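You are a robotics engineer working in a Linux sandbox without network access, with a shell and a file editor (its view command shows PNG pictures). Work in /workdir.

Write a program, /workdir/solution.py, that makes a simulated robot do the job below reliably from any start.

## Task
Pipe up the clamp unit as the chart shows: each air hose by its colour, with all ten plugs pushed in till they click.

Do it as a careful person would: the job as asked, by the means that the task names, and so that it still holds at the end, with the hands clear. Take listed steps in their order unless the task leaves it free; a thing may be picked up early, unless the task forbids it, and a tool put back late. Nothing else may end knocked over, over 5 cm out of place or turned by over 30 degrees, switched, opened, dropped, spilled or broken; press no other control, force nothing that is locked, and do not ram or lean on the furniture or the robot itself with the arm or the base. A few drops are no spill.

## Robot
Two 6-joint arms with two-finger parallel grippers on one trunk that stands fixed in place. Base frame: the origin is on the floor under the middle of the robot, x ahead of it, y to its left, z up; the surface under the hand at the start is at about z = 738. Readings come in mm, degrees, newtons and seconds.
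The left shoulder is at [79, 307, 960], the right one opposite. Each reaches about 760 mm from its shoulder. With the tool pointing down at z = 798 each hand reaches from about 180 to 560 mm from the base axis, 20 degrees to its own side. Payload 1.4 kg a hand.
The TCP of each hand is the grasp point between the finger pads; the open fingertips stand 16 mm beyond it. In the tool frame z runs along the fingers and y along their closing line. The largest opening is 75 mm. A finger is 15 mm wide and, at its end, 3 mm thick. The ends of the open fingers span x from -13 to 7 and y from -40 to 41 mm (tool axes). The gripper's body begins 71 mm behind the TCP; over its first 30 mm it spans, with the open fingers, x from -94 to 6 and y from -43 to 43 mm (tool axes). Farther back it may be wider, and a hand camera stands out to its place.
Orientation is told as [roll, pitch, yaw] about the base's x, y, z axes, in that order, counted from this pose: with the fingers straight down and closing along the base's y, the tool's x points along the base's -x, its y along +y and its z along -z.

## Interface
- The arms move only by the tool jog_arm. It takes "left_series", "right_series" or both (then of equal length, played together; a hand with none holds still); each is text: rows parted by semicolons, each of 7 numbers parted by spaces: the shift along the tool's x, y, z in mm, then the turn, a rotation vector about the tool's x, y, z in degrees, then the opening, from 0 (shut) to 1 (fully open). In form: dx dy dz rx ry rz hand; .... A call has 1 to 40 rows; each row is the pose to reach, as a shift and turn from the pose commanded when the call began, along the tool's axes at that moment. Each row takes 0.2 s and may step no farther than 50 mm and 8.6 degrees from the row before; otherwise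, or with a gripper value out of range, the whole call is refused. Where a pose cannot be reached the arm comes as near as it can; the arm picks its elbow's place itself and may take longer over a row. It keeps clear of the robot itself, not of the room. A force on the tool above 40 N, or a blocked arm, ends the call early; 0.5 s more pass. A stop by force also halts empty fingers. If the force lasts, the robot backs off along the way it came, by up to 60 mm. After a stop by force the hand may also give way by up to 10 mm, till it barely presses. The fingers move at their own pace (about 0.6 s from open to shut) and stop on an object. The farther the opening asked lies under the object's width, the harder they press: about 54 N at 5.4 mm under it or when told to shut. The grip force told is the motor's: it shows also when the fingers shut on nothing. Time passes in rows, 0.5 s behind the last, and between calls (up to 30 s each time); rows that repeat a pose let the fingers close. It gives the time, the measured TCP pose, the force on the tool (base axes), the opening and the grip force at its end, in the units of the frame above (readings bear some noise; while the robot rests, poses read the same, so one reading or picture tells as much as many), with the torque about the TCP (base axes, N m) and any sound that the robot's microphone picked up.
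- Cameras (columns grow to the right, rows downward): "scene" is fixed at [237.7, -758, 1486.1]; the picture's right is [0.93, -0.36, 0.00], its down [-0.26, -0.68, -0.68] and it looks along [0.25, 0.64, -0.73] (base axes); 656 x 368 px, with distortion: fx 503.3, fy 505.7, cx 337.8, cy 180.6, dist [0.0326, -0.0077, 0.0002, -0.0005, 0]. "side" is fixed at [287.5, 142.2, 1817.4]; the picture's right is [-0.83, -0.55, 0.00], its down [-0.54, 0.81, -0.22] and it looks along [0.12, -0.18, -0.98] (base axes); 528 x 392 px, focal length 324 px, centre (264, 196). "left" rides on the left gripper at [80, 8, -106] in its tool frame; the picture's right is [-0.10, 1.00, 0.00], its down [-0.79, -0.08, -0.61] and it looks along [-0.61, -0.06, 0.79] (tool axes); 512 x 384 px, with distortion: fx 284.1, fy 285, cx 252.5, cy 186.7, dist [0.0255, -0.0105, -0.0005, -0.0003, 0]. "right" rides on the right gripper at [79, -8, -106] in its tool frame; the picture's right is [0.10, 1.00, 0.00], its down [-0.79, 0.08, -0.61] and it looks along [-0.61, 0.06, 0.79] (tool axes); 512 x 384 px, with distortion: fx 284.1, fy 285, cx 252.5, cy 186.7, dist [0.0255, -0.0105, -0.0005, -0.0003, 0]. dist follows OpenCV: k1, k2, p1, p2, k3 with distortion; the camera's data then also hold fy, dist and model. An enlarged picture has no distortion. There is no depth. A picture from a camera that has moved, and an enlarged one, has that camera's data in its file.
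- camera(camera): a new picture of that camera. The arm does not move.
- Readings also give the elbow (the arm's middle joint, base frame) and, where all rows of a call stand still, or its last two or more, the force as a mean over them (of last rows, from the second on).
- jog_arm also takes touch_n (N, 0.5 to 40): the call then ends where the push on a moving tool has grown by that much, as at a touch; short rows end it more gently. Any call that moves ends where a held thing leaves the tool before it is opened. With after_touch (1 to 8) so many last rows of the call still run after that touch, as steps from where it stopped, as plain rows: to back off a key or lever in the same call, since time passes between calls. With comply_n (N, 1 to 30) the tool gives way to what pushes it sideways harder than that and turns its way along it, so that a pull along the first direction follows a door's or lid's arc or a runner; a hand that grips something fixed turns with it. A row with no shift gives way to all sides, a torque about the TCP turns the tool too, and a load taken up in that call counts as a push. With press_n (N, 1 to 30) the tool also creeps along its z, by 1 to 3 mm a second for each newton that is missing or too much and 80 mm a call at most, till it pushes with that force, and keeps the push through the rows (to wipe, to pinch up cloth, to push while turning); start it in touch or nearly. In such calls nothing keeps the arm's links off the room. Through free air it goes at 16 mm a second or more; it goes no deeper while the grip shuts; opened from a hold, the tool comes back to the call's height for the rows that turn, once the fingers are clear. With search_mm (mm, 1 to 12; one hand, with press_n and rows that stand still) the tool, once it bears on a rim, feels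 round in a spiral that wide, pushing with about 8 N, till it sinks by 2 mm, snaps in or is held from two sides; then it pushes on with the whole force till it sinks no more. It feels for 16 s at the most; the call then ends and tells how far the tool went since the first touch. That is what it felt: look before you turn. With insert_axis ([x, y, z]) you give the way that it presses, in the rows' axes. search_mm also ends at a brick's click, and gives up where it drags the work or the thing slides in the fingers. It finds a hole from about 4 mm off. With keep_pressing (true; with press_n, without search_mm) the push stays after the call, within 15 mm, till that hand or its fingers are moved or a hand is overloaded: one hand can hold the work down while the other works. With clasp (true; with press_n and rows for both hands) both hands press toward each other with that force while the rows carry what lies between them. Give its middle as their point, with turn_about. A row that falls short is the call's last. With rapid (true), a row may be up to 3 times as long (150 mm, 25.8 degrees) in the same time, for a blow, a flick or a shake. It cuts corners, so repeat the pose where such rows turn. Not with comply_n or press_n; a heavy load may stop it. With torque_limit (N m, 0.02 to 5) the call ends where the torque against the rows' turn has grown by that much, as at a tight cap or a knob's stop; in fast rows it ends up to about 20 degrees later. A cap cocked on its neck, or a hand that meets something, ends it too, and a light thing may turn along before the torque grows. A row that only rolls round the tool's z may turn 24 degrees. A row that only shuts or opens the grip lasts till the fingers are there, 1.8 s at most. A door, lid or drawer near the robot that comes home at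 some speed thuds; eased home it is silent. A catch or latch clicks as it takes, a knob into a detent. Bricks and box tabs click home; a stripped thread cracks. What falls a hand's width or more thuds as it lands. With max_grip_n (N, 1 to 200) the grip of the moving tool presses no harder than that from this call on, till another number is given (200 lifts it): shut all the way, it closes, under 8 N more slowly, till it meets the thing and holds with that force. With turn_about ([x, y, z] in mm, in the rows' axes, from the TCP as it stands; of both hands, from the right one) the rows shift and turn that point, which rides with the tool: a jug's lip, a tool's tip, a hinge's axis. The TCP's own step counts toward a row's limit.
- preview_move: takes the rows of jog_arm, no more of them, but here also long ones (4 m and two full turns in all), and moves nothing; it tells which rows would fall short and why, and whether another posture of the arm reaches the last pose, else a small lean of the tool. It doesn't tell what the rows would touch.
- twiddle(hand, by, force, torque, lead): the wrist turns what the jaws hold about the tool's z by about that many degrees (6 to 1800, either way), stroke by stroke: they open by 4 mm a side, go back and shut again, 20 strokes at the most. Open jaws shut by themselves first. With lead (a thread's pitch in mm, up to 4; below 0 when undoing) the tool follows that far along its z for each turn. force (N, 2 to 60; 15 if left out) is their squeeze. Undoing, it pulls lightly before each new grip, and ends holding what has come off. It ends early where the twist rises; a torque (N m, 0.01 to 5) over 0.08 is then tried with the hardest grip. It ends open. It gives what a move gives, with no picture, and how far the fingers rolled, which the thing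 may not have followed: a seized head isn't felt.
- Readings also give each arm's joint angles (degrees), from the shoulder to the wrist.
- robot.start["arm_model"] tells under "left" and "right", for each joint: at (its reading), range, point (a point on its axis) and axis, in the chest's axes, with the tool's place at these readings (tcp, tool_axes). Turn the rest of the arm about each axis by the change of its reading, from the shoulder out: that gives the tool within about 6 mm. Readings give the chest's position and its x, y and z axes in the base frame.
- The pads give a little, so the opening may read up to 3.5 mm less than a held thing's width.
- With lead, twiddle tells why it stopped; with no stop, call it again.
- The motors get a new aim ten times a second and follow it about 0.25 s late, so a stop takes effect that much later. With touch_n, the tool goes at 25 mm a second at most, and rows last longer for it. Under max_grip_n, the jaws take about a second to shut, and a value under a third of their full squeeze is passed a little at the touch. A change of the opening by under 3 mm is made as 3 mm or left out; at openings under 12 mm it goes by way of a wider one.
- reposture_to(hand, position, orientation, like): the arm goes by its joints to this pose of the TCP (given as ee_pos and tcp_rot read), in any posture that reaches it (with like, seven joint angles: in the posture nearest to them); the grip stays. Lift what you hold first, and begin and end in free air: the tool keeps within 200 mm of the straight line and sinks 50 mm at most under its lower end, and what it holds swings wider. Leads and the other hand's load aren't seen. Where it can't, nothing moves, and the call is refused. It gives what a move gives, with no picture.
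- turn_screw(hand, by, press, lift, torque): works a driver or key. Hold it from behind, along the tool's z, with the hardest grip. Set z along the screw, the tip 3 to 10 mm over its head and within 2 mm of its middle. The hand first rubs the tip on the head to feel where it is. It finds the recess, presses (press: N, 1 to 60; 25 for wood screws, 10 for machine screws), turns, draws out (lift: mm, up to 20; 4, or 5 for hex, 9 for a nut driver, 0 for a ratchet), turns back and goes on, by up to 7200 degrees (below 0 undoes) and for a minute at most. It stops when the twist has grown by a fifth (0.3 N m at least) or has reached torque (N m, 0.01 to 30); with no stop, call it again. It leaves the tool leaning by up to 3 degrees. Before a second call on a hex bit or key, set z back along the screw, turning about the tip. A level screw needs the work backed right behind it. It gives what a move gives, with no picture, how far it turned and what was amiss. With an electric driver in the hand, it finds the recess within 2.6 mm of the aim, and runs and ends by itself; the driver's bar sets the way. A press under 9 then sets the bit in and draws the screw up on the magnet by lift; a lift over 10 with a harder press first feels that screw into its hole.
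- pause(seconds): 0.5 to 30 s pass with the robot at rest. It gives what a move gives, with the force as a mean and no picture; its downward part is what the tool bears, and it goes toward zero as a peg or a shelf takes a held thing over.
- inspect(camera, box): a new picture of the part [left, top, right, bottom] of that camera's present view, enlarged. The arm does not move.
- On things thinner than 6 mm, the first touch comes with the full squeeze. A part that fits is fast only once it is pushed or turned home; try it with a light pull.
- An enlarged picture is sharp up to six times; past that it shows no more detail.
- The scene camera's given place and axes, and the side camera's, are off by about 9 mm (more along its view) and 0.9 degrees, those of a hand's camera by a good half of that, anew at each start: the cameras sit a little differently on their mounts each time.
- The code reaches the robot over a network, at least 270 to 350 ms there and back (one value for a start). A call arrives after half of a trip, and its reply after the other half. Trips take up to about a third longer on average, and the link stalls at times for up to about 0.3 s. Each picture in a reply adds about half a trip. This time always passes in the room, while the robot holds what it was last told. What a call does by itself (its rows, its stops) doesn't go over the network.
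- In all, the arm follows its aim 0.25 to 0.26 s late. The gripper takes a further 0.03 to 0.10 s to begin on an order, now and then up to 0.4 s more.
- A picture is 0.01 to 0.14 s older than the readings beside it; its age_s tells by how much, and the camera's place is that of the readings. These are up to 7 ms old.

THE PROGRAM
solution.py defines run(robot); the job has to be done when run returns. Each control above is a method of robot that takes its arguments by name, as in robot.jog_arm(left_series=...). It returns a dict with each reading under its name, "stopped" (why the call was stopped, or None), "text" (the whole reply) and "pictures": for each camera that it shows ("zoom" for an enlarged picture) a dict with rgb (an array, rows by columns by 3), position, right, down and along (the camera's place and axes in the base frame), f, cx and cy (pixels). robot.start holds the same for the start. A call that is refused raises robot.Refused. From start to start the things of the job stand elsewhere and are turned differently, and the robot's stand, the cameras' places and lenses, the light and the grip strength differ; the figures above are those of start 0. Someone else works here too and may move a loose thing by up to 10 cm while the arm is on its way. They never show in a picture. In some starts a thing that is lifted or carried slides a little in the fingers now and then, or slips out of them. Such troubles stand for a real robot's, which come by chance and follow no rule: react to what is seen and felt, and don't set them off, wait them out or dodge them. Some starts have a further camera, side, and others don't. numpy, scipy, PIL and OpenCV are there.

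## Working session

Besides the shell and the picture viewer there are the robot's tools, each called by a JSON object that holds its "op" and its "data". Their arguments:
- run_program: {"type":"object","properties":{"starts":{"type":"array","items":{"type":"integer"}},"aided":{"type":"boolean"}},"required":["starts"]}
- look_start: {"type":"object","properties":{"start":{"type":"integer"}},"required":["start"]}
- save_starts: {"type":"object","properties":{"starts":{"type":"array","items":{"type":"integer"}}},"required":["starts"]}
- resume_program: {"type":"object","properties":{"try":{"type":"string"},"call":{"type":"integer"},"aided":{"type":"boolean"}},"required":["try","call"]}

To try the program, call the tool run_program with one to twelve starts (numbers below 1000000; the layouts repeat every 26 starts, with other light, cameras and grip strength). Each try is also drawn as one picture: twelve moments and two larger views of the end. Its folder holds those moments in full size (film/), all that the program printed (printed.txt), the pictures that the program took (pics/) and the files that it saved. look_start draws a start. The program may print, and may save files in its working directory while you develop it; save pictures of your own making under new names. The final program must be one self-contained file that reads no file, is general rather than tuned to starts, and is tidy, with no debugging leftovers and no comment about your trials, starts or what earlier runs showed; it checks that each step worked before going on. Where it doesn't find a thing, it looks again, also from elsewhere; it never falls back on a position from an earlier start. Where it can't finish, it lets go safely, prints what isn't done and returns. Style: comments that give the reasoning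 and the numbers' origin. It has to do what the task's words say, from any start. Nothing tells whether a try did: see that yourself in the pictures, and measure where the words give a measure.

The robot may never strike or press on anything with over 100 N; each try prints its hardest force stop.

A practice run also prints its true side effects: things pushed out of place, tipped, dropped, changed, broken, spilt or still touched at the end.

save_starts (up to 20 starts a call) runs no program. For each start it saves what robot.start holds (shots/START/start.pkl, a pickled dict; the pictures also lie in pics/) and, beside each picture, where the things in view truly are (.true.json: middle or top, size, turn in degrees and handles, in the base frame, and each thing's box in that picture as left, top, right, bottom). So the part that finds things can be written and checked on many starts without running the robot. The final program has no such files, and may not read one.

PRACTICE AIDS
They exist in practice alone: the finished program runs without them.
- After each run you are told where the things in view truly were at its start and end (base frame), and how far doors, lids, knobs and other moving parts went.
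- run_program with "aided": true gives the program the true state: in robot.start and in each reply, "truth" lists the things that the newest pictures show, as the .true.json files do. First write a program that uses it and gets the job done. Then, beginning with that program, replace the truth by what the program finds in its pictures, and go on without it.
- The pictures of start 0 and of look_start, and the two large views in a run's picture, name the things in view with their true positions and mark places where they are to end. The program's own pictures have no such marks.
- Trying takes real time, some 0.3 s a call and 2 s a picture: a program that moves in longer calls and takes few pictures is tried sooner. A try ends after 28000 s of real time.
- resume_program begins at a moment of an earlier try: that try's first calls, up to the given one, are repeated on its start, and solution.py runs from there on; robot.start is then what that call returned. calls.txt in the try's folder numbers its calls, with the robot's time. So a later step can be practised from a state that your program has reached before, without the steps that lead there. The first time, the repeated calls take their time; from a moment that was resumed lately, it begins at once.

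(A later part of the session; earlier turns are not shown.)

View /workdir/runs/052_start628/film.png

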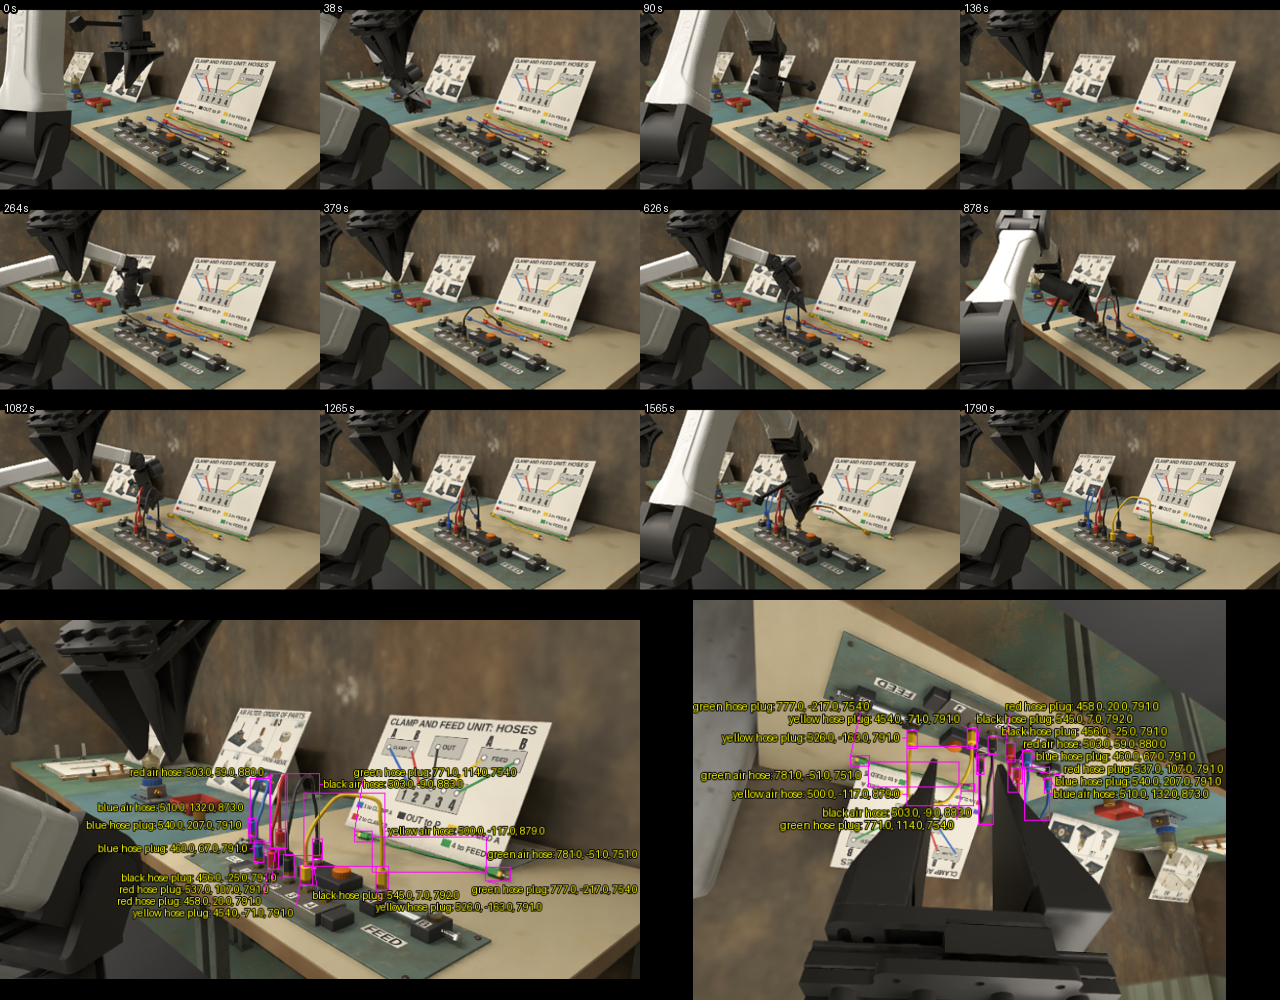

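View /workdir/runs/052_start632/film.png

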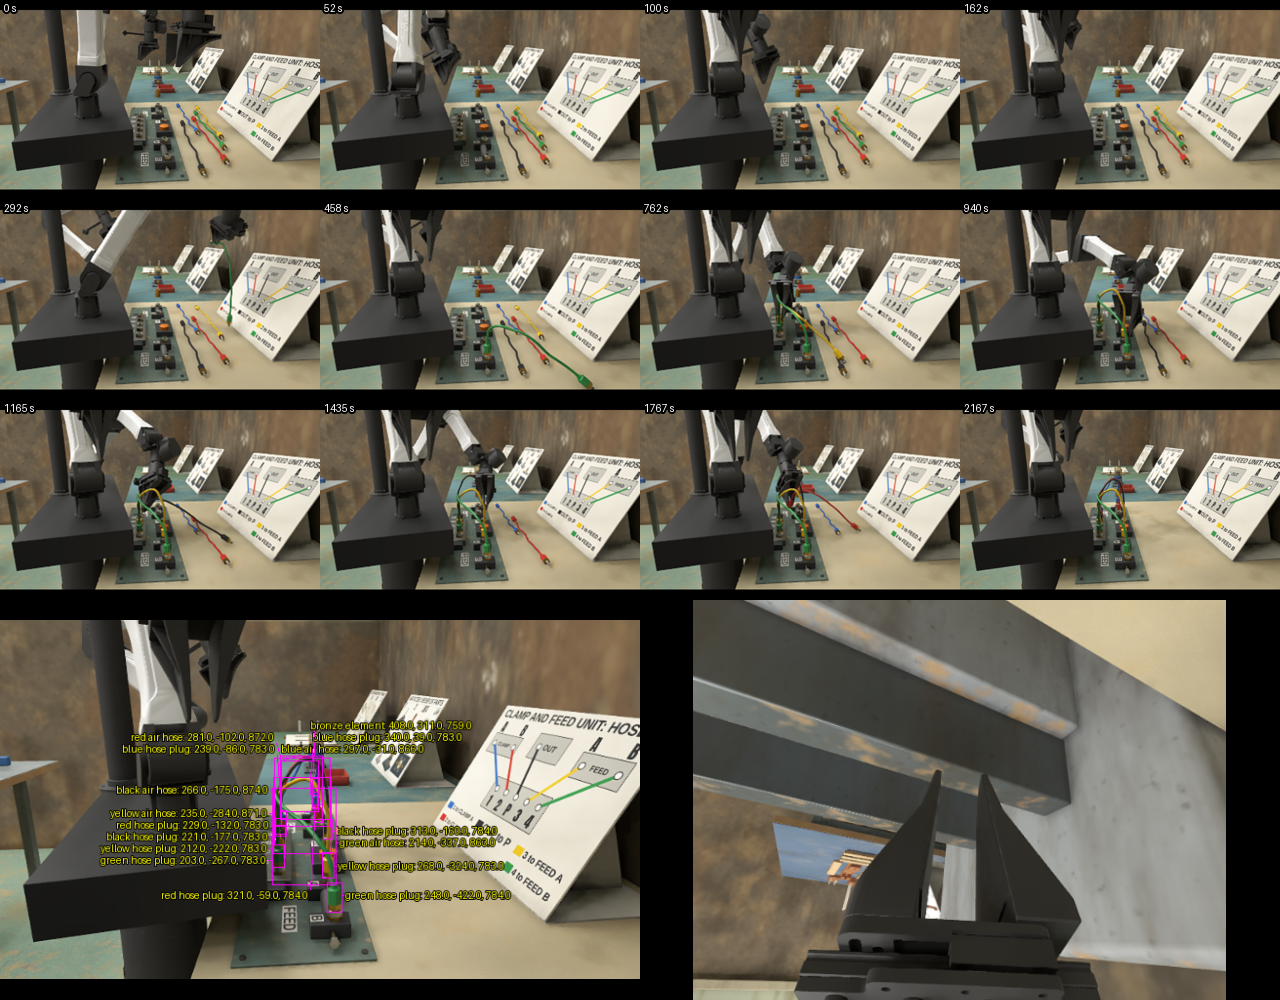

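```bash
cd /workdir; cp solution.py v/solution_052.py; cat src/b_kin.py; sed -n 1,230p src/g_plan.py
```

```text
# ---------------------------------------------------------------------------
# Kinematics in the base frame. The lengths and ranges are those of arm_model.
# ---------------------------------------------------------------------------
BASE_AXIS = np.array([60.0, -300.0, 960.2])        # right arm; the left one is its mirror image
SHOULDER, UPPER_ARM, FOREARM, WRIST = 20.0, 264.0, np.array([-60.0, 0, 245.0]), 74.2
HAND = np.array([44.0, 0, 166.1])
JOINT_LOW = np.array([-148, -88, 24, -88, 2, -118.0])      # but for the elbow, which is straight at 14
JOINT_HIGH = np.array([173, 118, 175, 88, 178, 118.0])
TOOL_DOWN = np.diag([-1.0, 1.0, -1.0])              # the tool's axes at roll = pitch = yaw = 0


def forward(sign, q):
    """TCP, tool axes, and a point on and the direction of each joint's axis.

    sign is 1 for the right arm and -1 for the left one."""
    a = np.moveaxis(np.radians(q), -1, 0)
    R1 = about(2, sign * a[0])
    R2, R3, R4 = (R1 @ about(1, angle) for angle in np.cumsum(a[1:4], 0))
    R5 = R4 @ about(0, sign * (a[4] - np.pi / 2))
    R6 = R5 @ about(2, sign * a[5])
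    base = np.broadcast_to(BASE_AXIS * [1, sign, 1], R1.shape[:-1])
    shoulder = base + SHOULDER * R1[..., 0]
    elbow = shoulder + UPPER_ARM * R2[..., 2]
    wrist = elbow + R3 @ FOREARM
    knuckle = wrist + WRIST * R4[..., 2]
    points = np.stack([base, shoulder, elbow, wrist, knuckle, knuckle], -2)
    axes = np.stack([sign * R1[..., 2], R1[..., 1], R1[..., 1], R1[..., 1],
                     sign * R5[..., 0], sign * R6[..., 2]], -2)
    return knuckle + R6 @ HAND, R6, points, axes


def inverse(sign, p, R):
    """Joint angles with the elbow up; not a number where the pose is out of reach."""
    w = p - R @ HAND - BASE_AXIS * [1, sign, 1]
    azimuth = np.arctan2(w[..., 1], w[..., 0])
    M = about(2, -azimuth) @ R
    pitch = np.arctan2(M[..., 0, 2], M[..., 2, 2]) % (2 * np.pi)
    swing = -np.arcsin(np.clip(M[..., 1, 2], -1, 1))
    N = about(0, -swing) @ about(1, -pitch) @ M
    roll = np.arctan2(N[..., 1, 0], N[..., 0, 0])
    out = np.hypot(w[..., 0], w[..., 1]) - SHOULDER - WRIST * np.sin(pitch)
    high = w[..., 2] - WRIST * np.cos(pitch)
    fore, crook = norm(FOREARM), np.arctan2(-FOREARM[0], FOREARM[2])
    cosine = (out ** 2 + high ** 2 - UPPER_ARM ** 2 - fore ** 2) / (2 * UPPER_ARM * fore)
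    bend = np.arccos(np.where(abs(cosine) <= 1, cosine, np.nan))
    lift = np.arctan2(out, high) - np.arctan2(fore * np.sin(bend), UPPER_ARM + fore * np.cos(bend))
    return np.degrees(np.stack([sign * azimuth, lift, bend + crook, pitch - lift - bend - crook,
                                sign * swing + np.pi / 2, sign * roll], -1))


def levers(sign, q, point):
    """How a point of the tool moves with each joint, in mm per radian (6 x 3)."""
    p, R, points, axes = forward(sign, q)
    return np.cross(axes, (p + R @ point)[..., None, :] - points)


def gravity_torque(sign, q):
    """Torque of the arm's own weight at each joint in N m, from rough link masses in kg."""
    _, R, points, axes = forward(sign, q)
    shoulder, elbow, wrist, knuckle = (points[..., i, :] for i in range(1, 5))
    links = [(1.5, (shoulder + elbow) / 2), (1.0, (elbow + wrist) / 2), (0.5, knuckle),
             (0.4, knuckle + 35 * R[..., 2]), (0.7, knuckle + R @ np.array([12.0, 0, 95]))]
    torque = np.zeros(np.shape(q))
    for link, (mass, centre) in enumerate(links, 2):
        moment = np.cross(centre[..., None, :] - points, -9.81e-3 * mass * UP)
        torque[..., :link] += np.sum(moment * axes, -1)[..., :link]
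    return torque


# ---------------------------------------------------------------------------
# Ways to take a plug and to set it into a port.
# ---------------------------------------------------------------------------
SLANTS = (50, 52, 55, 58, 62)   # between fingers and plug; at 58 the camera sees the plug square on
SKEWS = (0, 14, -14, 28, -28)   # with more, the hexagon would wedge between the pads by its corners
OPENING = 32.0                  # 7 mm to spare on each side of a plug
IMPOSSIBLE = 900.0              # a cost
GRIP_POINT = np.array([-3.0, 0, 11.5])              # where a plug's axis passes between the pads
FINGER_CORNERS = np.array([[-6, 0, 16.3], [7, 0, 16.3]])
GRIP_HEIGHT = 2.5               # on the plug; it keeps the fingertips 3.5 mm off the port when the plug is home
SPAN = 332.0                    # from plug to plug of a lying hose

# Slants and grip heights that serve to shift a hose, though not to set its plug in. A plug holds
# the first bit of its hose off the table, and a slanting hand sees the plug from farther along.
HOSE_PINCHES = ((90, 35), (105, 35), (75, 35), (120, 35), (60, 47), (52, 58))
PLUG_PINCHES = ((90, 4), (105, 4), (75, 4), (64, 4))
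BACK_PINCHES = ((-90, 4), (-108, 4), (-72, 4))      # with the hose on the camera's side


def ideal_hold(colour, slant, height=GRIP_HEIGHT):
    """A plug in the tool frame: across the fingers' ends, its nipple on the camera's side."""
    angle = np.radians(slant)
    axis = np.array([-np.sin(angle), 0, -np.cos(angle)])
    return Plug(colour, GRIP_POINT - height * axis, frame_round(axis, -UP))


def tool_for(held, p, axis, towards):
    """The tool pose that puts the held plug at p with this axis, the hand lying in the given direction."""
    R = frame_round(axis, towards) @ frame_round(held.axis, -UP).T
    return p - R @ held.p, R


def heading(degrees):
    return apply(about(2, np.radians(degrees)), [1.0, 0, 0])


SIDES = heading(np.arange(0, 360, 2.0))


def from_above(axes, roll):
    """Directions square to these axes, rolled about them out of the highest."""
    return apply(turn(np.c_[roll] * axes), frame_round(axes, UP)[..., 0])


def way_out(R):
    """The direction in which open fingers leave a plug: back and up, but not sideways."""
    return unit(UP - R[..., 2, 1:2] * R[..., 1] - R[..., 2])


def lies_flat(plug):
    """Whether the plug lies on the table. An outstretched arm reads heights up to 9 mm off, but tilts well."""
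    return abs(plug.axis[2]) < 0.15 and plug.p[2] < FLAT_RADIUS + (10 if abs(plug.axis[2]) < 0.03 else 3)


def grip_height(hold):
    return (GRIP_POINT - hold.p) @ hold.axis


def skew_cost(skew, axes):
    """Fingers that come askew turn the plug as they shut; a raised one then slips by up to 8 degrees of slant."""
    return (skew / 6) ** 2 + 2 * abs(skew) * (axes[..., 2] > 0.2)


def berth(hold):
    """How far round the plug the hand has to keep from the way that a begun hose takes to its other port.

    Nearer, the hose bends into the slot between the fingers and is drawn taut over the hand's body.
    Their back edges have a slant of 47 degrees; each degree more lets the hose clear them by three more."""
    return np.interp(angle_between(hold.axis, -UP), (50, 62), (88, 58))


def winding(obstacles, hold, now, then):
    """A cost for going from one pose to another, each given by the plug's place and axis and the hand's side.

    A hand that crosses the way of a begun hose winds it round itself. Nor can it go round by the side
    that faces away from the shoulder: the wrist does not roll so far."""
    if not obstacles.anchor:                        # half a turn makes a hose that is begun afresh lean the other way
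        return 80 * (now[1][..., 2] > 0.9) * (1 + np.sum(now[2] * then[2], -1))
    anchor = port_top(obstacles.anchor)
    middle = hold.axis[0] * (anchor - obstacles.arm.model.shoulder())
    hand, later = (bearing(apply(turn(unit(np.cross(axes, UP)) * angle_between(axes, UP)[..., None]), sides), middle)
                   for _, axes, sides in (now, then))
    swing = bearing(anchor - then[0], anchor - now[0])                  # near half a turn it might go either way round
    first = (hand - bearing(anchor - now[0], middle)) % 360
    at_first, short = (berth(hold) - np.minimum(angle, 360 - angle) for angle in (first, first + later - hand - swing))
    return (1.5 * np.maximum(0, short) ** 2 + np.maximum(0, short + 25) ** 2 / 25
            + (np.maximum(0, abs(swing) - 110) ** 2 + np.maximum(0, at_first) ** 2 * (now[0][..., 2] > 45)) / 10)


def onward(obstacles, hold, costs, port, places, axes, sides):
    """The cost of going on from each of these grasps. With a port to go to, costs holds one for each of the SIDES."""
    if port is None:
        return costs
    now = [each[..., None, :] for each in (places, axes, sides)]
    return (costs + winding(obstacles, hold, now, (port_top(port), UP, SIDES))).min(-1)


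class Reach:
    """The open hand set round each of many plugs, or round one from many sides. A skew adds to the arm's reach."""

    def __init__(self, obstacles, hold, places, axes, sides, skew):
        radius = CORNER_RADIUS if grip_height(hold) < NECK else HOSE_RADIUS
        self.opening = OPENING + 1.5 * (radius - CORNER_RADIUS) + 0.4 * abs(skew)
        R = tool_for(hold, places, apply(turn(skew * sides), axes), sides)[1]
        spots = places + grip_height(hold) * axes
        p = spots - R @ GRIP_POINT
        # A hand that leans sideways meets the table with its lower finger. That finger then
        # comes up to 4 mm nearer to the plug; beyond this the hand has to stop short.
        corners = np.vstack([FINGER_CORNERS + [0, side * (self.opening / 2 + 2.5), 0] for side in (-1, 1)])
        sunk, lean = np.maximum(0, 0.7 - p[:, 2] - (R[:, 2] @ corners.T).min(1)), R[:, 2, 1]
        aside = np.clip(sunk * lean / (lean ** 2 + 0.01), -4, 4)
        short = (sunk - aside * lean) / np.maximum(sides[:, 2], 0.1)
        p += aside[:, None] * R[..., 1] + short[:, None] * sides
        p[short > 3.5] = np.nan
        self.spots, self.grounded = apply(np.swapaxes(R, 1, 2), spots - p), sunk > 0
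        self.q, self.above = (obstacles.arm.model.joints(p + back * way_out(R), R) for back in (0, 40))
        self.cost = obstacles.unease(self.q, self.opening) + skew_cost(skew, axes) + aside ** 2 / 2 + 10 * short ** 2
        good = self.cost < IMPOSSIBLE
        between = np.array([(x, y, z) for x, z in ((4, 14), (-5, 14), (-16, 6), (-30, -6))
                            for y in np.linspace(-0.5, 0.5, 8) * self.opening])
        gap = ball_distance(p[good, None] + between @ np.swapaxes(R[good], 1, 2), obstacles.strangers).min(1)
        self.cost[good] += 0.5 * obstacles.unease(self.above[good], self.opening) + 30 * np.clip(2 - gap, 0, 6)
        self.cost[~good] = np.inf


class Grasp:
    """The best way for one arm to take a loose plug, in one of the given holds, each with its own cost."""

    def __init__(self, obstacles, plug, holds, port=None, near=None):
        self.arm, self.plug, self.holds, self.port, self.cost = obstacles.arm, plug, holds, port, np.inf
        self.colour, self.place = plug.colour, np.r_[plug.p[:2], FLAT_RADIUS] if lies_flat(plug) else plug.p
        self.axis = axis = unit(plug.axis * [1, 1, 0]) if lies_flat(plug) else plug.axis
        roll = np.arange(0, 360, 5.0)
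        sides = heading(roll) @ frame_round(axis, plug.R[:, 0]).T
        side_costs = (obstacles.bad_luck(self.place, sides) + 10 * (1 - sides[:, 2])
                      + 3 * np.sin(np.radians(6 * roll)) ** 2)          # the pads meet flats or corners squarely
        holds = [(hold, side_costs + onward(obstacles, hold, costs, port, self.place, axis, sides))
                 for hold, costs in holds]
        for skew, (hold, costs) in itertools.product(SKEWS, holds):
            if costs.min() + skew_cost(skew, axis) > min(self.cost, IMPOSSIBLE):
                continue
            reach = Reach(obstacles, hold, self.place, axis, sides, skew)
            cost = reach.cost + costs
            if port_of(plug) in CHART[plug.colour]:                     # it may have to be pulled out of its latch
                cost += pulling(self.arm, reach.q, hold)
            if near is not None:
                cost += 0.3 * np.nan_to_num(abs(reach.q - near).max(1))
            k = cost.argmin()
            if cost[k] < self.cost:
                self.cost, self.side, self.hold, self.opening = cost[k], sides[k], hold, reach.opening
                self.q, self.above = reach.q[k], reach.above[k]
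                self.spot, self.grounded = reach.spots[k], reach.grounded[k]


def lanes(obstacles):
    """Places and axes for a plug whose hose is laid down afresh, with a cost for lying near other things."""
    if obstacles.anchor:
        foot, outward = port_top(obstacles.anchor) * [1, 1, 0], heading(np.arange(-75, 76, 5.0))
        places, axes = foot + LANDING * outward + LANDED_HEIGHT * UP, unit(UP - outward)
        line = np.concatenate([np.linspace(places + TIP * axes, places - TIP * axes, 4, axis=1),
                               np.linspace(30 * outward, 130 * outward, 20, axis=1) + foot + 152 * UP], 1)
        keep = (abs(places[:, 1]) < 330) & (places[:, 0] > UNIT_EDGE)
    else:
        x, y, angle, end = grid(range(140, 320, 12), range(-310, 430, 24), range(-30, 31, 10), (-90, 90))
        places, axes = np.c_[x, y, np.full(len(x), FLAT_RADIUS)], heading(angle + end)
        line = np.linspace(places + TIP * axes, places + (SPAN - TIP) * axes, 26, axis=1)
        keep = np.all(abs((places + SPAN * axes)[:, :2] - [228, 55]) < [92, 366], 1)    # between unit and chart
    costs = (np.clip(22 - ball_distance(line[keep], obstacles.strangers), 0, 22) ** 2).sum(1) / 40
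    return places[keep], axes[keep], costs


def rolls_for(axes, most):
    """How far the hand may be rolled about plugs with these axes. A raised one can be held from the side."""
    most = 120 if axes[0, 2] > 0.1 else most
    return np.linspace(-most, most, 2 * int(np.ceil(most / 15)) + 1)


def ease_of_taking(obstacles, holds, port, places, axes, costs):
    """Adds to each lane's cost that of taking the plug from there. Lanes that cannot be among the best are left out."""
    lane, roll = grid(range(len(costs)), rolls_for(axes, 10))
    totals, lane = np.full(len(costs), np.inf), lane.astype(int)
    places, axes = places[lane], axes[lane]
    sides = from_above(axes, roll)
    holds = holds if obstacles.anchor else holds[3:]            # a flatter hand would all but touch the table
    hold, later = min(((hold, onward(obstacles, hold, each, port, places, axes, sides)) for hold, each in holds),
                      key=lambda option: np.minimum(option[1], IMPOSSIBLE).mean())
    costs = costs[lane] + later + obstacles.bad_luck(places, sides)
    for skew in SKEWS:
        rows = costs + skew_cost(skew, axes[0]) < np.minimum(totals[lane], min(totals.min() + 60, IMPOSSIBLE))
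        if rows.any():
            reach = Reach(obstacles, hold, places[rows], axes[rows], sides[rows], skew)
            # The plug will lie some 10 mm off, so the elbow should keep some reach in store.
            stretch = np.maximum(0, 55 - np.nan_to_num(reach.q[:, 2])) ** 2 / 20
            np.minimum.at(totals, lane[rows], costs[rows] + reach.cost + stretch)
    return totals


def laying(obstacles, grasp, hold, places, axes, costs):
    """Cost and posture of the best way to lay a plug, which this grasp has taken, at one of these places."""
    options = []
    for roll in rolls_for(axes, 42):
        sides = from_above(axes, roll)
        q = obstacles.arm.model.joints(*tool_for(hold, places + (4 + min(abs(roll), 40) / 8) * UP, axes, sides))
        cost = (costs + obstacles.without_own().unease(q, OPENING) / 2 + obstacles.bad_luck(places, sides)
                + winding(obstacles, hold, (grasp.place, grasp.axis, grasp.side), (places, axes, sides))
                + min(abs(roll), 40) / 5 + np.nan_to_num(abs(q - grasp.q)[:, 5]) / 20)
        options.append((cost.min(), q[cost.argmin()]))
    return min(options, key=lambda option: option[0])


def pinching(obstacles, plug, pinches):
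    """The best of these pinches for taking a hose at this plug."""
    holds = [(ideal_hold(plug.colour, slant, height), abs(abs(slant) - 90) / 3 + max(0, height - 35))
             for slant, height in pinches]
    return Grasp(obstacles, plug, holds)


class Shift:
    """The best way for one arm to take a hose at this plug by one of the pinches, and to lay it in one of the lanes."""

    def __init__(self, obstacles, plug, pinches, targets):
        self.arm, self.colour, self.targets = obstacles.arm, plug.colour, targets
        self.grasp = pinching(obstacles, plug, pinches)
        self.cost = self.grasp.cost
        if self.cost < IMPOSSIBLE:
            self.cost += laying(obstacles, self.grasp, self.grasp.hold, *targets)[0]


class Rake:
    """The best way for one arm to draw a far hose nearer, with its shut fingertips set down behind it."""
```

```bash
cd /workdir; cat src/f_world.py; cat dev/s2.sh dev/t_r.py dev/util.py; ls dev
```

```text
# ---------------------------------------------------------------------------
# What stands in the way, and paths round it.
# ---------------------------------------------------------------------------
# Boxes in the unit's frame, as lowest and highest corner.
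FIXTURES = np.array([
    [[-95, -405, -300], [700, 1500, 0]],            # the tables
    [[-50, -295, 0], [118, 295, PLATE_TOP]],
    [[-40, -146, 0], [20, 146, BLOCK_TOP]],         # manifold and its coils
    [[54, -58, 0], [108, 58, BLOCK_TOP]],           # regulator
    [[42, 118, 0], [95, 280, BLOCK_TOP]],           # clamp cylinder
    [[42, -280, 0], [95, -118, BLOCK_TOP]],         # feed cylinder
    [[-900, -1200, -300], [700, -590, 110]],        # the lathe to the right: bed
    [[300, -1200, -300], [900, -490, 420]],         # and headstock
    [[55, 475, 0], [300, 900, 55]],                 # parts on the table to the left
    [[300, 560, 0], [700, 1100, 300]],              # and their chart
], float)
CHART_FOOT, CHART_NORMAL, CHART_HALF_WIDTH, CHART_HEIGHT = 345.0, unit([-0.83, 0, 0.56]), 225.0, 265.0
# The robot's own deck and trunk, in the base frame.
OWN_BODY = np.array([[[-300, -427, 792], [150, 427, 851]], [[-300, -100, 792], [-15, 100, 1600]]], float)
BODY_GAP = 14.0                                     # the robot refuses to come nearer to itself
LANDING, LANDED_HEIGHT = 225.0, 21.0                # where the free end of a begun hose rests, from its port


def hand_balls(opening):
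    """Balls (x, y, z, radius) that fill the hand, in the tool frame; carved from pictures of it.

    A finger is a triangular plate, whose long back edge runs beside the hose of a held plug."""
    balls = [(-44, 0, -115, 30), (-74, 0, -104, 17), (-82, 0, -80, 12), (-6, 0, -80, 12),
             (5, 0, -123, 8), (25, 0, -123, 8), (45, 0, -123, 8), (63, 0, -123, 8)]     # with the camera's stalk
    for side in (-1, 1):
        balls += [(x, side * (opening / 2 + r - 1.5), z, r) for x, z, r in (
            (-3, -30, 10), (2, -5, 6.5), (4, 13, 3), (-3.5, 13, 3), (-12.5, 6, 3.5), (-22, -2.5, 5),
            (-32, -13, 6.5), (-43, -24.5, 8), (-56, -36.5, 10), (-71, -49, 11.5), (-83, -60, 13))]
        balls += [(x, side * min(opening / 2 + 15, 31), -62, 12) for x in (-6, -44)]       # its slide
        balls += [(x, side * 31, -81, 12) for x in (-6, -82)]
    return np.array(balls, float)


def box_distance(points, boxes):
    outside = np.maximum(boxes[..., 0, :] - points, points - boxes[..., 1, :])
    return norm(np.maximum(outside, 0)) + np.minimum(outside.max(-1), 0)


def ball_distance(points, balls):
    """From each point to the nearest of the balls."""
    if len(balls) == 0:
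        return np.full(points.shape[:-1], 1e3)
    flat, centres = points.reshape(-1, 3).astype(np.float32), balls[:, :3].astype(np.float32)
    squares = (flat ** 2).sum(1)[:, None] - 2 * flat @ centres.T + (centres ** 2).sum(1)
    return (np.sqrt(np.maximum(squares, 0)) - balls[:, 3].astype(np.float32)).min(1).reshape(points.shape[:-1])


def as_balls(points, radius):
    points = np.reshape(points, (-1, 3))
    return np.c_[points, np.full(len(points), radius)]


def arm_balls(arm, q, opening):
    """Centres (base frame) and radii of balls that fill the arm from the elbow on."""
    p, R, points, axes = forward(arm.sign, q)
    elbow, wrist, knuckle = (points[..., i, :] for i in (2, 3, 4))
    camera = arm.model.camera_place - 13 * arm.model.camera_axes[:, 2]
    hand = np.vstack([hand_balls(opening), [*camera, 17]])
    links = [(knuckle, 36), (knuckle - 58 * arm.sign * axes[..., 4, :], 40), (wrist, 48), (elbow, 55)]
    links += [(wrist + k * (elbow - wrist), 45) for k in (0.25, 0.5, 0.75)]
    centres = np.concatenate([p[..., None, :] + hand[:, :3] @ np.swapaxes(R, -1, -2),
                              np.stack([centre for centre, _ in links], -2)], -2)
    return centres, np.r_[hand[:, 3], [radius for _, radius in links]]


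def self_clearance(arm, q, opening=2 * CORNER_RADIUS):
    """How far a commanded posture is from those that the robot refuses, in mm; 3 mm count as a degree."""
    centres, radii = arm_balls(arm, q, opening)
    post = np.hypot(centres[..., 0] - BASE_AXIS[0], abs(centres[..., 1]) + BASE_AXIS[1]) - 45
    post = np.maximum(post, centres[..., 2] - 1010)
    body = (np.minimum(box_distance(centres[..., None, :], OWN_BODY).min(-1), post) - radii).min(-1) - BODY_GAP
    return np.minimum(body, 3 * np.minimum(q - JOINT_LOW, JOINT_HIGH - q).min(-1))


def fixture_distance(points):
    chart = np.maximum((points - [CHART_FOOT, 0, 0]) @ CHART_NORMAL,
                       np.maximum(abs(points[..., 1]) - CHART_HALF_WIDTH, points[..., 2] - CHART_HEIGHT))
    boxes = box_distance(points.astype(np.float32)[..., None, :], FIXTURES.astype(np.float32)).min(-1)
    return np.minimum(boxes, chart)


class Obstacles:
    """The surroundings of one arm. Hard things must be kept clear of; soft ones (hoses) should be."""

    def __init__(self, arm, other, hard, arches, strangers, own, anchor, setbacks):
        self.arm, self.setbacks = arm, setbacks
        self.anchor = anchor                        # the port in which the hose in hand already sits, or None
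        centres, radii = arm_balls(other, other.q, FULL_OPENING)
        upper_arm = np.linspace(*forward(other.sign, other.q)[2][1:3], 4)
        self.hard = np.vstack([as_balls([port_top(name) - 9 * UP for name in PORTS], 11),
                               as_balls(KNOB - 14 * UP, 18),
                               np.c_[arm.model.to_unit(centres), radii + 30][radii > 8],
                               as_balls(arm.model.to_unit(np.vstack([upper_arm, centres[radii < 5]])), 60), *hard])
        self.arches = as_balls(arches, HOSE_RADIUS)                     # finished hoses, in which the hand could catch
        self.strangers = np.vstack([np.zeros((0, 4)), *strangers])      # the hoses other than the one in hand
        self.soft = np.vstack([self.strangers, *own])

    def without_own(self):
        """The same, once the hose in hand has been lifted away."""
        then = copy.copy(self)
        then.soft = self.strangers
        return then

    def balls(self, q, opening, load=None):
        """Centres and radii of the arm's balls in each posture. load holds further ones in the tool frame."""
        model = self.arm.model
        centres, radii = arm_balls(self.arm, q + model.joint_error(q), opening)
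        if load is None:
            return model.to_unit(centres), radii
        p, R = model.tool(q)
        carried = p[..., None, :] + load[:, :3] @ np.swapaxes(R, -1, -2)
        return np.concatenate([model.to_unit(centres), carried], -2), np.r_[radii, load[:, 3]]

    def ball_gaps(self, centres, radii):
        """From each ball to the hard things, to the soft ones and to the arches."""
        hard = np.minimum(fixture_distance(centres), ball_distance(centres, self.hard))
        return np.array([hard, ball_distance(centres, self.soft), ball_distance(centres, self.arches)]) - radii

    def gaps(self, q, opening, load=None):
        return self.ball_gaps(*self.balls(q, opening, load)).min(-1)

    def unease(self, q, opening):
        """A cost for working in each posture: from tight room, a hidden plug and joints near their stops."""
        cost = np.full(len(q), np.inf)
        valid = in_range(q, 2.5)
        q = q[valid]
        centres, radii = self.balls(q, opening, as_balls(np.linspace(self.arm.model.camera_place, 0, 9)[1:-1], 0))
        gaps, solid = self.ball_gaps(centres, radii), radii > 0
        hard, soft, arches = gaps[..., solid]
        in_sight = gaps[..., ~solid].min((0, 2))
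        firmness = np.interp((centres[..., 2] - radii)[:, solid], (20, 80), (15, 3))    # a hose in the air gives way
        bulk = np.interp(radii[solid], (5, 12), (0.1, 1))               # the fingertips are steered by eye
        own = self_clearance(self.arm, q)
        cost[valid] = ((np.maximum(0, 10 - hard) ** 2 @ bulk) / 8 + 1e3 * np.maximum(0, -hard.min(1))
                       + np.clip(3 - soft, 0, 20).sum(1) + (firmness * np.clip(-soft, 0, 30)).max(1)
                       + np.minimum(0, arches.min(1)) ** 2 + 3 * np.clip(7 - in_sight, 0, 12)
                       + (np.maximum(0, 12 - np.minimum(q - JOINT_LOW, JOINT_HIGH - q)) ** 2).sum(1) / 5
                       + np.maximum(0, 25 - own) ** 2 / 20 + 1e3 * np.maximum(0, 5 - own))
        return cost

    def nearly(self, p, R, extra_cost=None):
        """An easy posture in free air that comes near this pose."""
        noise = np.random.default_rng(0).normal(size=(1200, 6)) * np.linspace(0, 3, 1200)[:, None]
        places, axes = p + 30 * noise[:, :3], turn(10 * noise[:, 3:]) @ R
        q = self.arm.model.joints(places, axes)
        cost = self.unease(q, OPENING) + 5 * norm(noise) ** 2
        if extra_cost is not None:
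            cost += extra_cost(places, axes)
        if cost.min() > IMPOSSIBLE:
            raise Trouble("no room for the %s arm to lift the hose" % self.arm.side)
        return q[cost.argmin()]

    def bad_luck(self, places, sides):
        """A cost for coming at places from these sides, if that has gone wrong before."""
        return sum((norm(where - places) < 25) * (20 + 40 * np.exp(-(angle_between(sides, side) / 20) ** 2))
                   for arm, where, side in self.setbacks if arm is self.arm)

    def step_out(self, opening):
        """A posture 40 mm on, on the straight way that best leads the hand out from among the hoses, and that way."""
        rng = np.random.default_rng(len(self.setbacks))
        p, R = self.arm.pose()
        ways, turns = unit(rng.normal(size=(400, 3)) + UP), rng.normal(size=(400, 3)) / 12
        lengths = np.array([8, 16, 28, 40, 55, 70, 90])[:, None, None]
        q = self.arm.model.joints(p + lengths * ways, turn(lengths * turns) @ R)
        cost = self.unease(q.reshape(-1, 6), opening).reshape(len(lengths), -1)
        cost = (cost[:4].sum(0) + np.minimum(cost[4:], 300).sum(0) / 2 + 60 * norm(turns) - 30 * ways[:, 2]
                + 8 * self.bad_luck(p, ways))
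        return (q[3, cost.argmin()], ways[cost.argmin()]) if np.isfinite(cost.min()) else (None, None)

    def path(self, start, goal, opening, load=None, extra_cost=None):
        """Joint waypoints from start to goal, the straight way bent at two places as needed."""
        arm, rng = self.arm, np.random.default_rng(len(self.setbacks))
        p, R = arm.model.tool(np.linspace(start, goal, 4))
        stations = 1.5 - 1.5 * np.cos(np.linspace(0, np.pi, 34))
        blend = np.stack([np.interp(stations, range(4), row) for row in np.eye(4)], 1)

        def judge(bends):
            corners = np.concatenate([np.broadcast_to(start, (len(bends), 1, 6)), bends,
                                      np.broadcast_to(goal, (len(bends), 1, 6))], 1)
            q = blend @ corners
            hard, soft, arches = self.gaps(q, opening, load)
            own = self_clearance(arm, q, opening)
            places, axes = arm.model.tool(q)
            steps = norm(np.diff(places, axis=1)) + 1.5 * abs(np.diff(q, axis=1)).max(-1)
            # Friction takes the hand up to 20 mm off its path, so that much room is wanted.
            crowding = (np.maximum(0, 28 - hard) ** 2 / 25 + np.maximum(0, 22 - soft) ** 2 / 60
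                        + np.maximum(0, 12 - arches) ** 2 / 5 + np.maximum(0, 18 - own) ** 2 / 20)
            if extra_cost is not None:
                crowding = crowding + extra_cost(places, axes)
            cost = (steps * (1 + (crowding[:, 1:] + crowding[:, :-1]) / 2)).sum(1)
            breach = sum(np.maximum(0, min(least, gap[0, [0, -1]].min() - leeway) - gap.min(1))
                         for gap, least, leeway in ((hard, 8, 1), (arches, -2, 4), (own, 4, 1)))
            return cost + 1e4 * (breach > 0) + 1e3 * breach, breach, cost / steps.sum(1).clip(1)

        straight = np.linspace(start, goal, 4)[1:3]
        _, breach, excess = judge(straight[None])
        if breach[0] == 0 and excess[0] < 1.2:
            return [goal]
        seeds = [straight] + [arm.model.joints(p[pair] + lift * UP, R[pair])
                              for lift in (0, 40, 90, 150) for pair in ([1, 2], [0, 3], [0, 2], [1, 3])]
        bends = np.array([seed for seed in seeds if np.isfinite(seed).all()])
        for scatter in (14, 10, 7, 5, 3):
            best = bends[np.argsort(judge(bends)[0])[:5]]
            noise = rng.normal(size=(9, *best.shape)) * 0.6 + rng.normal(size=(9, len(best), 1, 6)) * 0.8
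            bends = np.concatenate([best, *(best + scatter * noise * [0.6, 0.7, 0.9, 1.3, 1.3, 1.3])])
        cost, breach, _ = judge(bends)
        if breach[cost.argmin()] > 0:
            raise Trouble("no free way for the %s arm" % arm.side)
        return [*bends[cost.argmin()], goal]


def in_range(q, margin):
    return np.all((q > JOINT_LOW + margin) & (q < JOINT_HIGH - margin), -1)


def viewpoints(obstacles, target, distances):
    """Free postures with the target in the part of the picture above the fingers, and their sight lines."""
    model = obstacles.arm.model
    roll, pitch, yaw, distance = grid(range(-45, 46, 15), range(-60, 46, 15), range(-180, 180, 20), distances)
    R = Rotation.from_euler("xyz", np.c_[roll, pitch, yaw], degrees=True).as_matrix() @ TOOL_DOWN
    sight = R @ model.camera_axes @ unit([0, -0.35, 1])
    q = model.joints(target - distance[:, None] * sight - R @ model.camera_place, R)
    keep = in_range(q, 5) & (sight[:, 2] < -0.3)
    q, sight = q[keep], sight[keep]
    hard, soft, _ = obstacles.gaps(q, 10.0)
    keep = (hard > 30) & (soft > 15) & (self_clearance(obstacles.arm, q) > 14)
    return q[keep], sight[keep]


def count_marks(arm, q):
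    """How many of the unit's marks the hand camera would see well from each posture."""
    p, R = arm.model.camera(q)
    sight = unit(MARKS - p[:, None])
    local = sight @ R
    right, down = np.moveaxis(local[..., :2] / np.maximum(local[..., 2:], 0.01), -1, 0)
    clear_of_hand = down < np.minimum(0.3, 1.3 * abs(right) - 0.25)
    return np.sum((abs(right) < 0.78) & (down > -0.55) & clear_of_hand & (sight[..., 2] < -0.55), 1)


def hose_curve(a, b):
    """Points along the hose between two plugs: a Bezier curve of the hose's length."""
    t = np.linspace(0, 1, 41)[:, None]
    handle = np.linspace(10, 300, 30)[:, None, None]
    curves = (a.at(HOSE_END) * (1 + 2 * t) * (1 - t) ** 2 + b.at(HOSE_END) * (3 - 2 * t) * t ** 2
              + 3 * handle * t * (1 - t) * (a.axis * (1 - t) + b.axis * t))
    curves[..., 2] = np.maximum(curves[..., 2], HOSE_RADIUS)
    return curves[abs(norm(np.diff(curves, axis=1)).sum(1) - HOSE_LENGTH).argmin()]


def trace_hose(view, colour, curve):
    """Shift the points of a guessed curve sideways onto the smoothest line of the hose's colour."""
    offsets = np.arange(-60, 61, 2.0)
    points = curve[:, None] + offsets[:, None] * unit(np.cross(UP, np.gradient(curve, axis=0)))[:, None]
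    pixels = view.project(points)
    gain = lookup(blur(tint(view, colour), 1), pixels) * view.shows(pixels) - abs(offsets) / 600
    bends = (offsets[:, None] - offsets) ** 2 / 80
    total, links = -offsets ** 2 / 20, []
    for row in gain[1:]:
        links.append((total - bends).argmax(1))
        total = (total - bends).max(1) + row
    chosen = [(total - offsets ** 2 / 20).argmax()]
    for link in links[::-1]:
        chosen.append(link[chosen[-1]])
    return points[np.arange(len(curve)), chosen[::-1]]


def lies_under(view, colour, hose, other):
    """Whether a hose loses its colour where the other crosses it. Each is given by its two plugs and its curve."""
    def middle_line(a, b, curve, start):
        corners = np.vstack([a.at(np.linspace(start, HOSE_END, 6)), curve, b.at(np.linspace(HOSE_END, start, 6))])
        return view.project(np.linspace(corners[:-1], corners[1:], 8).reshape(-1, 3))

    line, across = middle_line(*hose, BODY + 3), middle_line(*other, TIP)
    crossing = line[norm(line[:, None] - across).min(1) < 2 * view.f / norm(hose[0].p - view.p)]
    return len(crossing) > 0 and np.percentile(lookup(tint(view, colour), crossing), 30) < 0.5


def plug_balls(plug):
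    return np.c_[plug.at(np.array([-21, -6, 1, 8, 20])), [4, 9, 9, 9, 5]]


def port_of(plug):
    """The port in which this plug stands, home or not, or None."""
    return next((port for port in PORTS
                 if plug.axis[2] > 0.9 and norm(plug.at(TIP + 4) - port_top(port)) < 13), None)


def seated_plug(colour, port):
    return Plug(colour, port_top(port) - COLLAR * UP, np.eye(3), 1.0)


def landed_plug(colour, port, place):
    """The free end of a hose that sits in this port. It stands on its tip, a degree flatter for each mm farther off."""
    outward = (place - port_top(port)) * [1, 1, 0]
    tilt = np.radians(np.clip(45 + norm(outward) - LANDING, 25, 58))
    return Plug(colour, np.r_[place[:2], LANDED_HEIGHT], frame_round(UP - np.tan(tilt) * unit(outward), UP))


def spot_end(view, colour, port):
    """The free end of a hose that sits in this port, or None. Seen from behind, it is a mere blob of its colour."""
    angle, distance = grid(np.arange(-125, 125, 0.6), np.arange(-60, 55, 2.5) + LANDING)
    places = port_top(port) * [1, 1, 0] + distance[:, None] * heading(angle) + LANDED_HEIGHT * UP
    bodies = places + 5 * unit(UP - heading(angle))
    sight = unit(view.p - bodies)
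    circle = heading(np.arange(0, 360, 20)) @ np.swapaxes(frame_round(sight, UP), 1, 2)
    core, rim, around = (lookup(tint(view, colour), view.project(bodies[:, None] + radius * circle)).mean(1)
                         for radius in (3, 6.5, 16))
    merit = ((core + 3 * rim) / 4 - around) * view.shows(view.project(bodies[:, None] + 16 * circle)).all(1)
    if colour == "black":                           # the unit's own corners would pass for it
        merit *= places[:, 0] > UNIT_EDGE
    # So would the other plug and the hose's bend above that, and brass nuts and collars for a yellow one.
    decoys = [(port_top(port) + height * UP, np.clip(height / 2, 14, 32)) for height in range(-10, 121, 13)]
    decoys += [(port_top(name) + height * UP, 12) for name in PORTS for height in (-10, 5) if colour == "yellow"]
    for place, radius in decoys:
        merit *= norm(np.cross(place - bodies, sight)) > radius
    if merit.max() > 0.57:
        end = landed_plug(colour, port, places[merit.argmax()])
        return Plug(colour, end.p, end.R, 0.6)

#!/bin/bash
export OMP_NUM_THREADS=1 OPENBLAS_NUM_THREADS=1; python3 sim.py $1 $3 > ../v/s1.txt 2>&1 & python3 sim.py $2 $3 > ../v/s2.txt 2>&1; wait; cat ../v/s1.txt ../v/s2.txt
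from util import *
for a in sys.argv[1:]:
    run,n=a.split(':');K=load('%s_start%s'%(run[:3],run[3:]))[1];i=min(range(len(K['jobs'])),key=lambda i:abs(K['jobs'][i]['n']-int(n)));j=thaw(K,i);t=time.time()
    c=[c for c in CHART if j.anchor(c) and c not in j.finished()][0]
    print(a,c,dict(j.tries),[(int(cost),[(type(s).__name__[:3],getattr(s,'port',''),hasattr(s,'arm') and s.arm.side[0],round(min(s.cost,9999))) for s in steps]) for cost,steps in j.options(c)],'%.0fs'%(time.time()-t))
from core import *
import pickle,sys,json,glob,time
sys.path.insert(0,'/workdir')
from mont import mont
np.set_printoptions(precision=1,suppress=True,linewidth=200)
def asview(c):
    K=np.array([[c['f'],0,c['cx']-.5],[0,c.get('fy',c['f']),c['cy']-.5],[0,0,1]]);K2=K.copy();K2[1,1]=c['f']
    rgb=cv2.undistort(c['rgb'],K,np.array(c['dist'],float),None,K2) if 'dist' in c else c['rgb']
    return View(rgb,c['f'],K[:2,2],np.array(c['position'],float),np.c_[c['right'],c['down'],c['along']])
def bgr(v):return v.rgb[:,:,::-1].copy()
def line(im,v,a,b,col=(0,255,255),s=1):
    P=np.linspace(a,b,20);P=P[((P-v.p)@v.R[:,2])>30]
    if len(P)>1:cv2.polylines(im,[np.round(((v.project(P)+.5)*s-.5)*8).astype(np.int32)],False,col,1,cv2.LINE_AA,3)
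def box(im,v,lo,hi,col=(0,255,255),s=1):
    C=np.array(list(itertools.product(*zip(lo,hi))),float)
    for a,b in itertools.combinations(C,2):
        if (a!=b).sum()==1:line(im,v,a,b,col,s)
def load(run):
    PH,K=pickle.load(open(glob.glob(f'/workdir/runs/{run}/log.pkl')[0],'rb'))
    F=sorted(glob.glob(f'/workdir/runs/{run}/pics/*_zoom.png'),key=lambda f:int(f.split('/')[-1].split('_')[0]))
    for p,f in zip(PH,F):p['file']=f
    return PH,K
def runs(pat):return [p.split('/')[-1] for p in sorted(glob.glob('/workdir/runs/'+pat))]
def reposed(ph,keep):return ph['view'].moved(*keep[ph['side']].camera(ph['q']))
def draw(im,v,p,R,edges=None,col=(255,0,255),s=1):
    P=np.transpose((edges or plug_edges)((v.p-p)@R),(1,0,2))[0]
    for u in v.project(p+P@R.T):cv2.circle(im,tuple(np.round(((u+.5)*s-.5)*8).astype(int).tolist()),8,col,-1,cv2.LINE_AA,3)
def crop(im,v,p,half=32,out=200):
    u=v.project(p);h=half*v.f/norm(p-v.p);k=out/2/h
    return cv2.warpAffine(im,np.array([[k,0,out/2-k*u[0]],[0,k,out/2-k*u[1]]]),(out,out),flags=cv2.INTER_LINEAR)
def label(im,t):
    for i,l in enumerate(t.split('\n')):
        cv2.putText(im,l,(2,11+12*i),0,.38,(0,0,0),2,cv2.LINE_AA);cv2.putText(im,l,(2,11+12*i),0,.38,(255,255,255),1,cv2.LINE_AA)
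    return im
def sheet(ims,cols,f='/workdir/v/a.png'):
    ims=list(ims);ims+=[ims[0]*0]*(-len(ims)%cols)
    cv2.imwrite(f,np.vstack([np.hstack(ims[i:i+cols]) for i in range(0,len(ims),cols)]))
def plot(series,xr,yr,size=(300,220),title=''):
    im=np.full((size[1],size[0],3),255,np.uint8)
    T=lambda x,y:np.round(np.c_[(np.asarray(x)-xr[0])/(xr[1]-xr[0])*size[0],(yr[1]-np.asarray(y))/(yr[1]-yr[0])*size[1]]).astype(np.int32)
    for r,ax in((xr,0),(yr,1)):
        st=10**np.floor(np.log10((r[1]-r[0])/2))
        for g in np.arange(np.ceil(r[0]/st),r[1]/st)*st:cv2.polylines(im,[T(*([[g,g],yr] if ax==0 else [xr,[g,g]]))],False,(120,)*3 if abs(g)<1e-9 else (220,)*3)
    for x,y,c,l in series:
        if l:cv2.polylines(im,[T(x,y)],False,c,1,cv2.LINE_AA)
        else:[cv2.circle(im,tuple(u.tolist()),2,c,-1) for u in T(x,y)]
    cv2.rectangle(im,(0,0),size,(0,0,0));cv2.putText(im,title,(3,12),0,.4,(0,0,0));return im
class Fake:
    leads=LEADS;lead=Arm.lead;load=0
    def __init__(s,side,model,q=PARKINGS[0]):s.side=side;s.sign=1 if side=='right' else -1;s.model=model;s.q=q;s.opening=s.width=32
def thaw(K,i):
    job=Job.__new__(Job);d=K['jobs'][i];job.held=None;job.blanks=[];job.__dict__.update(d);job.restarts=list(collections.Counter(d.get("restarts",[])).elements())
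    job.arms=[Fake(s,K[s],q) for s,q,w in d['armstate']];job.workers=[a for a,x in zip(job.arms,d['armstate']) if x[2]];return job
def pic(run,ph):
    v=ph['view'];v.tints={};v.rgb=cv2.imread(ph['file'])[:,:,::-1].copy();return v
def shown(run,PH,i,s=1,fits=True):
    ph=PH[i];v=pic(run,ph);im=cv2.resize(bgr(v),None,fx=s,fy=s,interpolation=cv2.INTER_AREA if s<1 else cv2.INTER_CUBIC);t='%s #%d c%d %s'%(run[9:],i,ph['call'],ph['tag'][:22])
    for kind,vp,vR,p,R,sc,c in ph['fits']:
        if fits:draw(im,v.moved(vp,vR),p,R,port_edges if kind=='port' else None,s=s)
        t+='\n%s %.2f'%(c or kind,sc)
    return label(im,t)
import os
if os.path.exists('/workdir/v/a.png'):os.remove('/workdir/v/a.png')
import copy
_K=None
def fakejob(x,y,z,yaw):
    global _K
    if _K is None:_K=load('019_start0')[1]
    job=Job.__new__(Job);job.arms=[Fake(s,copy.copy(_K[s])) for s in('left','right')];job.workers=job.arms
    for a in job.arms:a.model.use(np.r_[np.array([x,y,z-(x-350)*.0175])-a.model.MIDDLE,0,0,yaw,np.zeros(12)])
    job.loose={c:[] for c in CHART};job.seated=set();job.curves={};job.setbacks=[];job.restarts=collections.Counter();return job
V.pkl
__pycache__
armfit.py
armfit2.py
armfit3.py
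ba0.py
ba1.pkl
ba1.py
ba2.pkl
ba2.py
boards.pkl
cal.pkl
cams.pkl
carve.npy
core.py
core_old.py
dog.py
e.py
ed.py
feas.pkl
film.py
films.py
fit2.log
fit2.pkl
grasps.py
harness.py
kin.py
land.npy
pl_far.pkl
pl_near.pkl
px.pkl
rig.py
s.sh
s2.sh
seq.py
show.py
sim.py
sol_full.py
stub.py
sum.py
t.py
t_323.py
t_407.py
t_8.py
t_air.py
t_b.py
t_balls.py
t_bias.py
t_black.py
t_blue.py
t_board.py
t_boards.py
t_cal.py
t_cal2.py
t_cal3.py
t_carve.py
t_carve2.py
t_ce.py
t_ce2.py
t_clip.py
t_corner.py
t_cross.py
t_depth.py
t_e.py
t_e2.py
t_em.py
t_em2.py
t_en.py
t_end.py
t_end2.py
t_f2.py
t_far.py
t_feas.py
t_fit2.py
t_fit3.py
t_g.py
t_graz.py
t_h.py
t_hang.py
t_hold.py
t_land.py
t_land2.py
t_land3.py
t_land4.py
t_lc.py
t_n.py
t_one.py
t_order.py
t_park.py
t_plan.py
t_plug.py
t_port.py
t_ports.py
t_push.py
t_pw.py
t_px.py
t_r.py
t_room.py
t_round.py
t_rt.py
t_s.py
t_seat.py
t_self.py
t_self2.py
t_self3.py
t_self4.py
t_shape.py
t_side.py
t_sl.py
t_top.py
t_touch.py
t_v.py
t_wind.py
t_wp.py
tops.py
tr.sh
trace.txt
util.py
```

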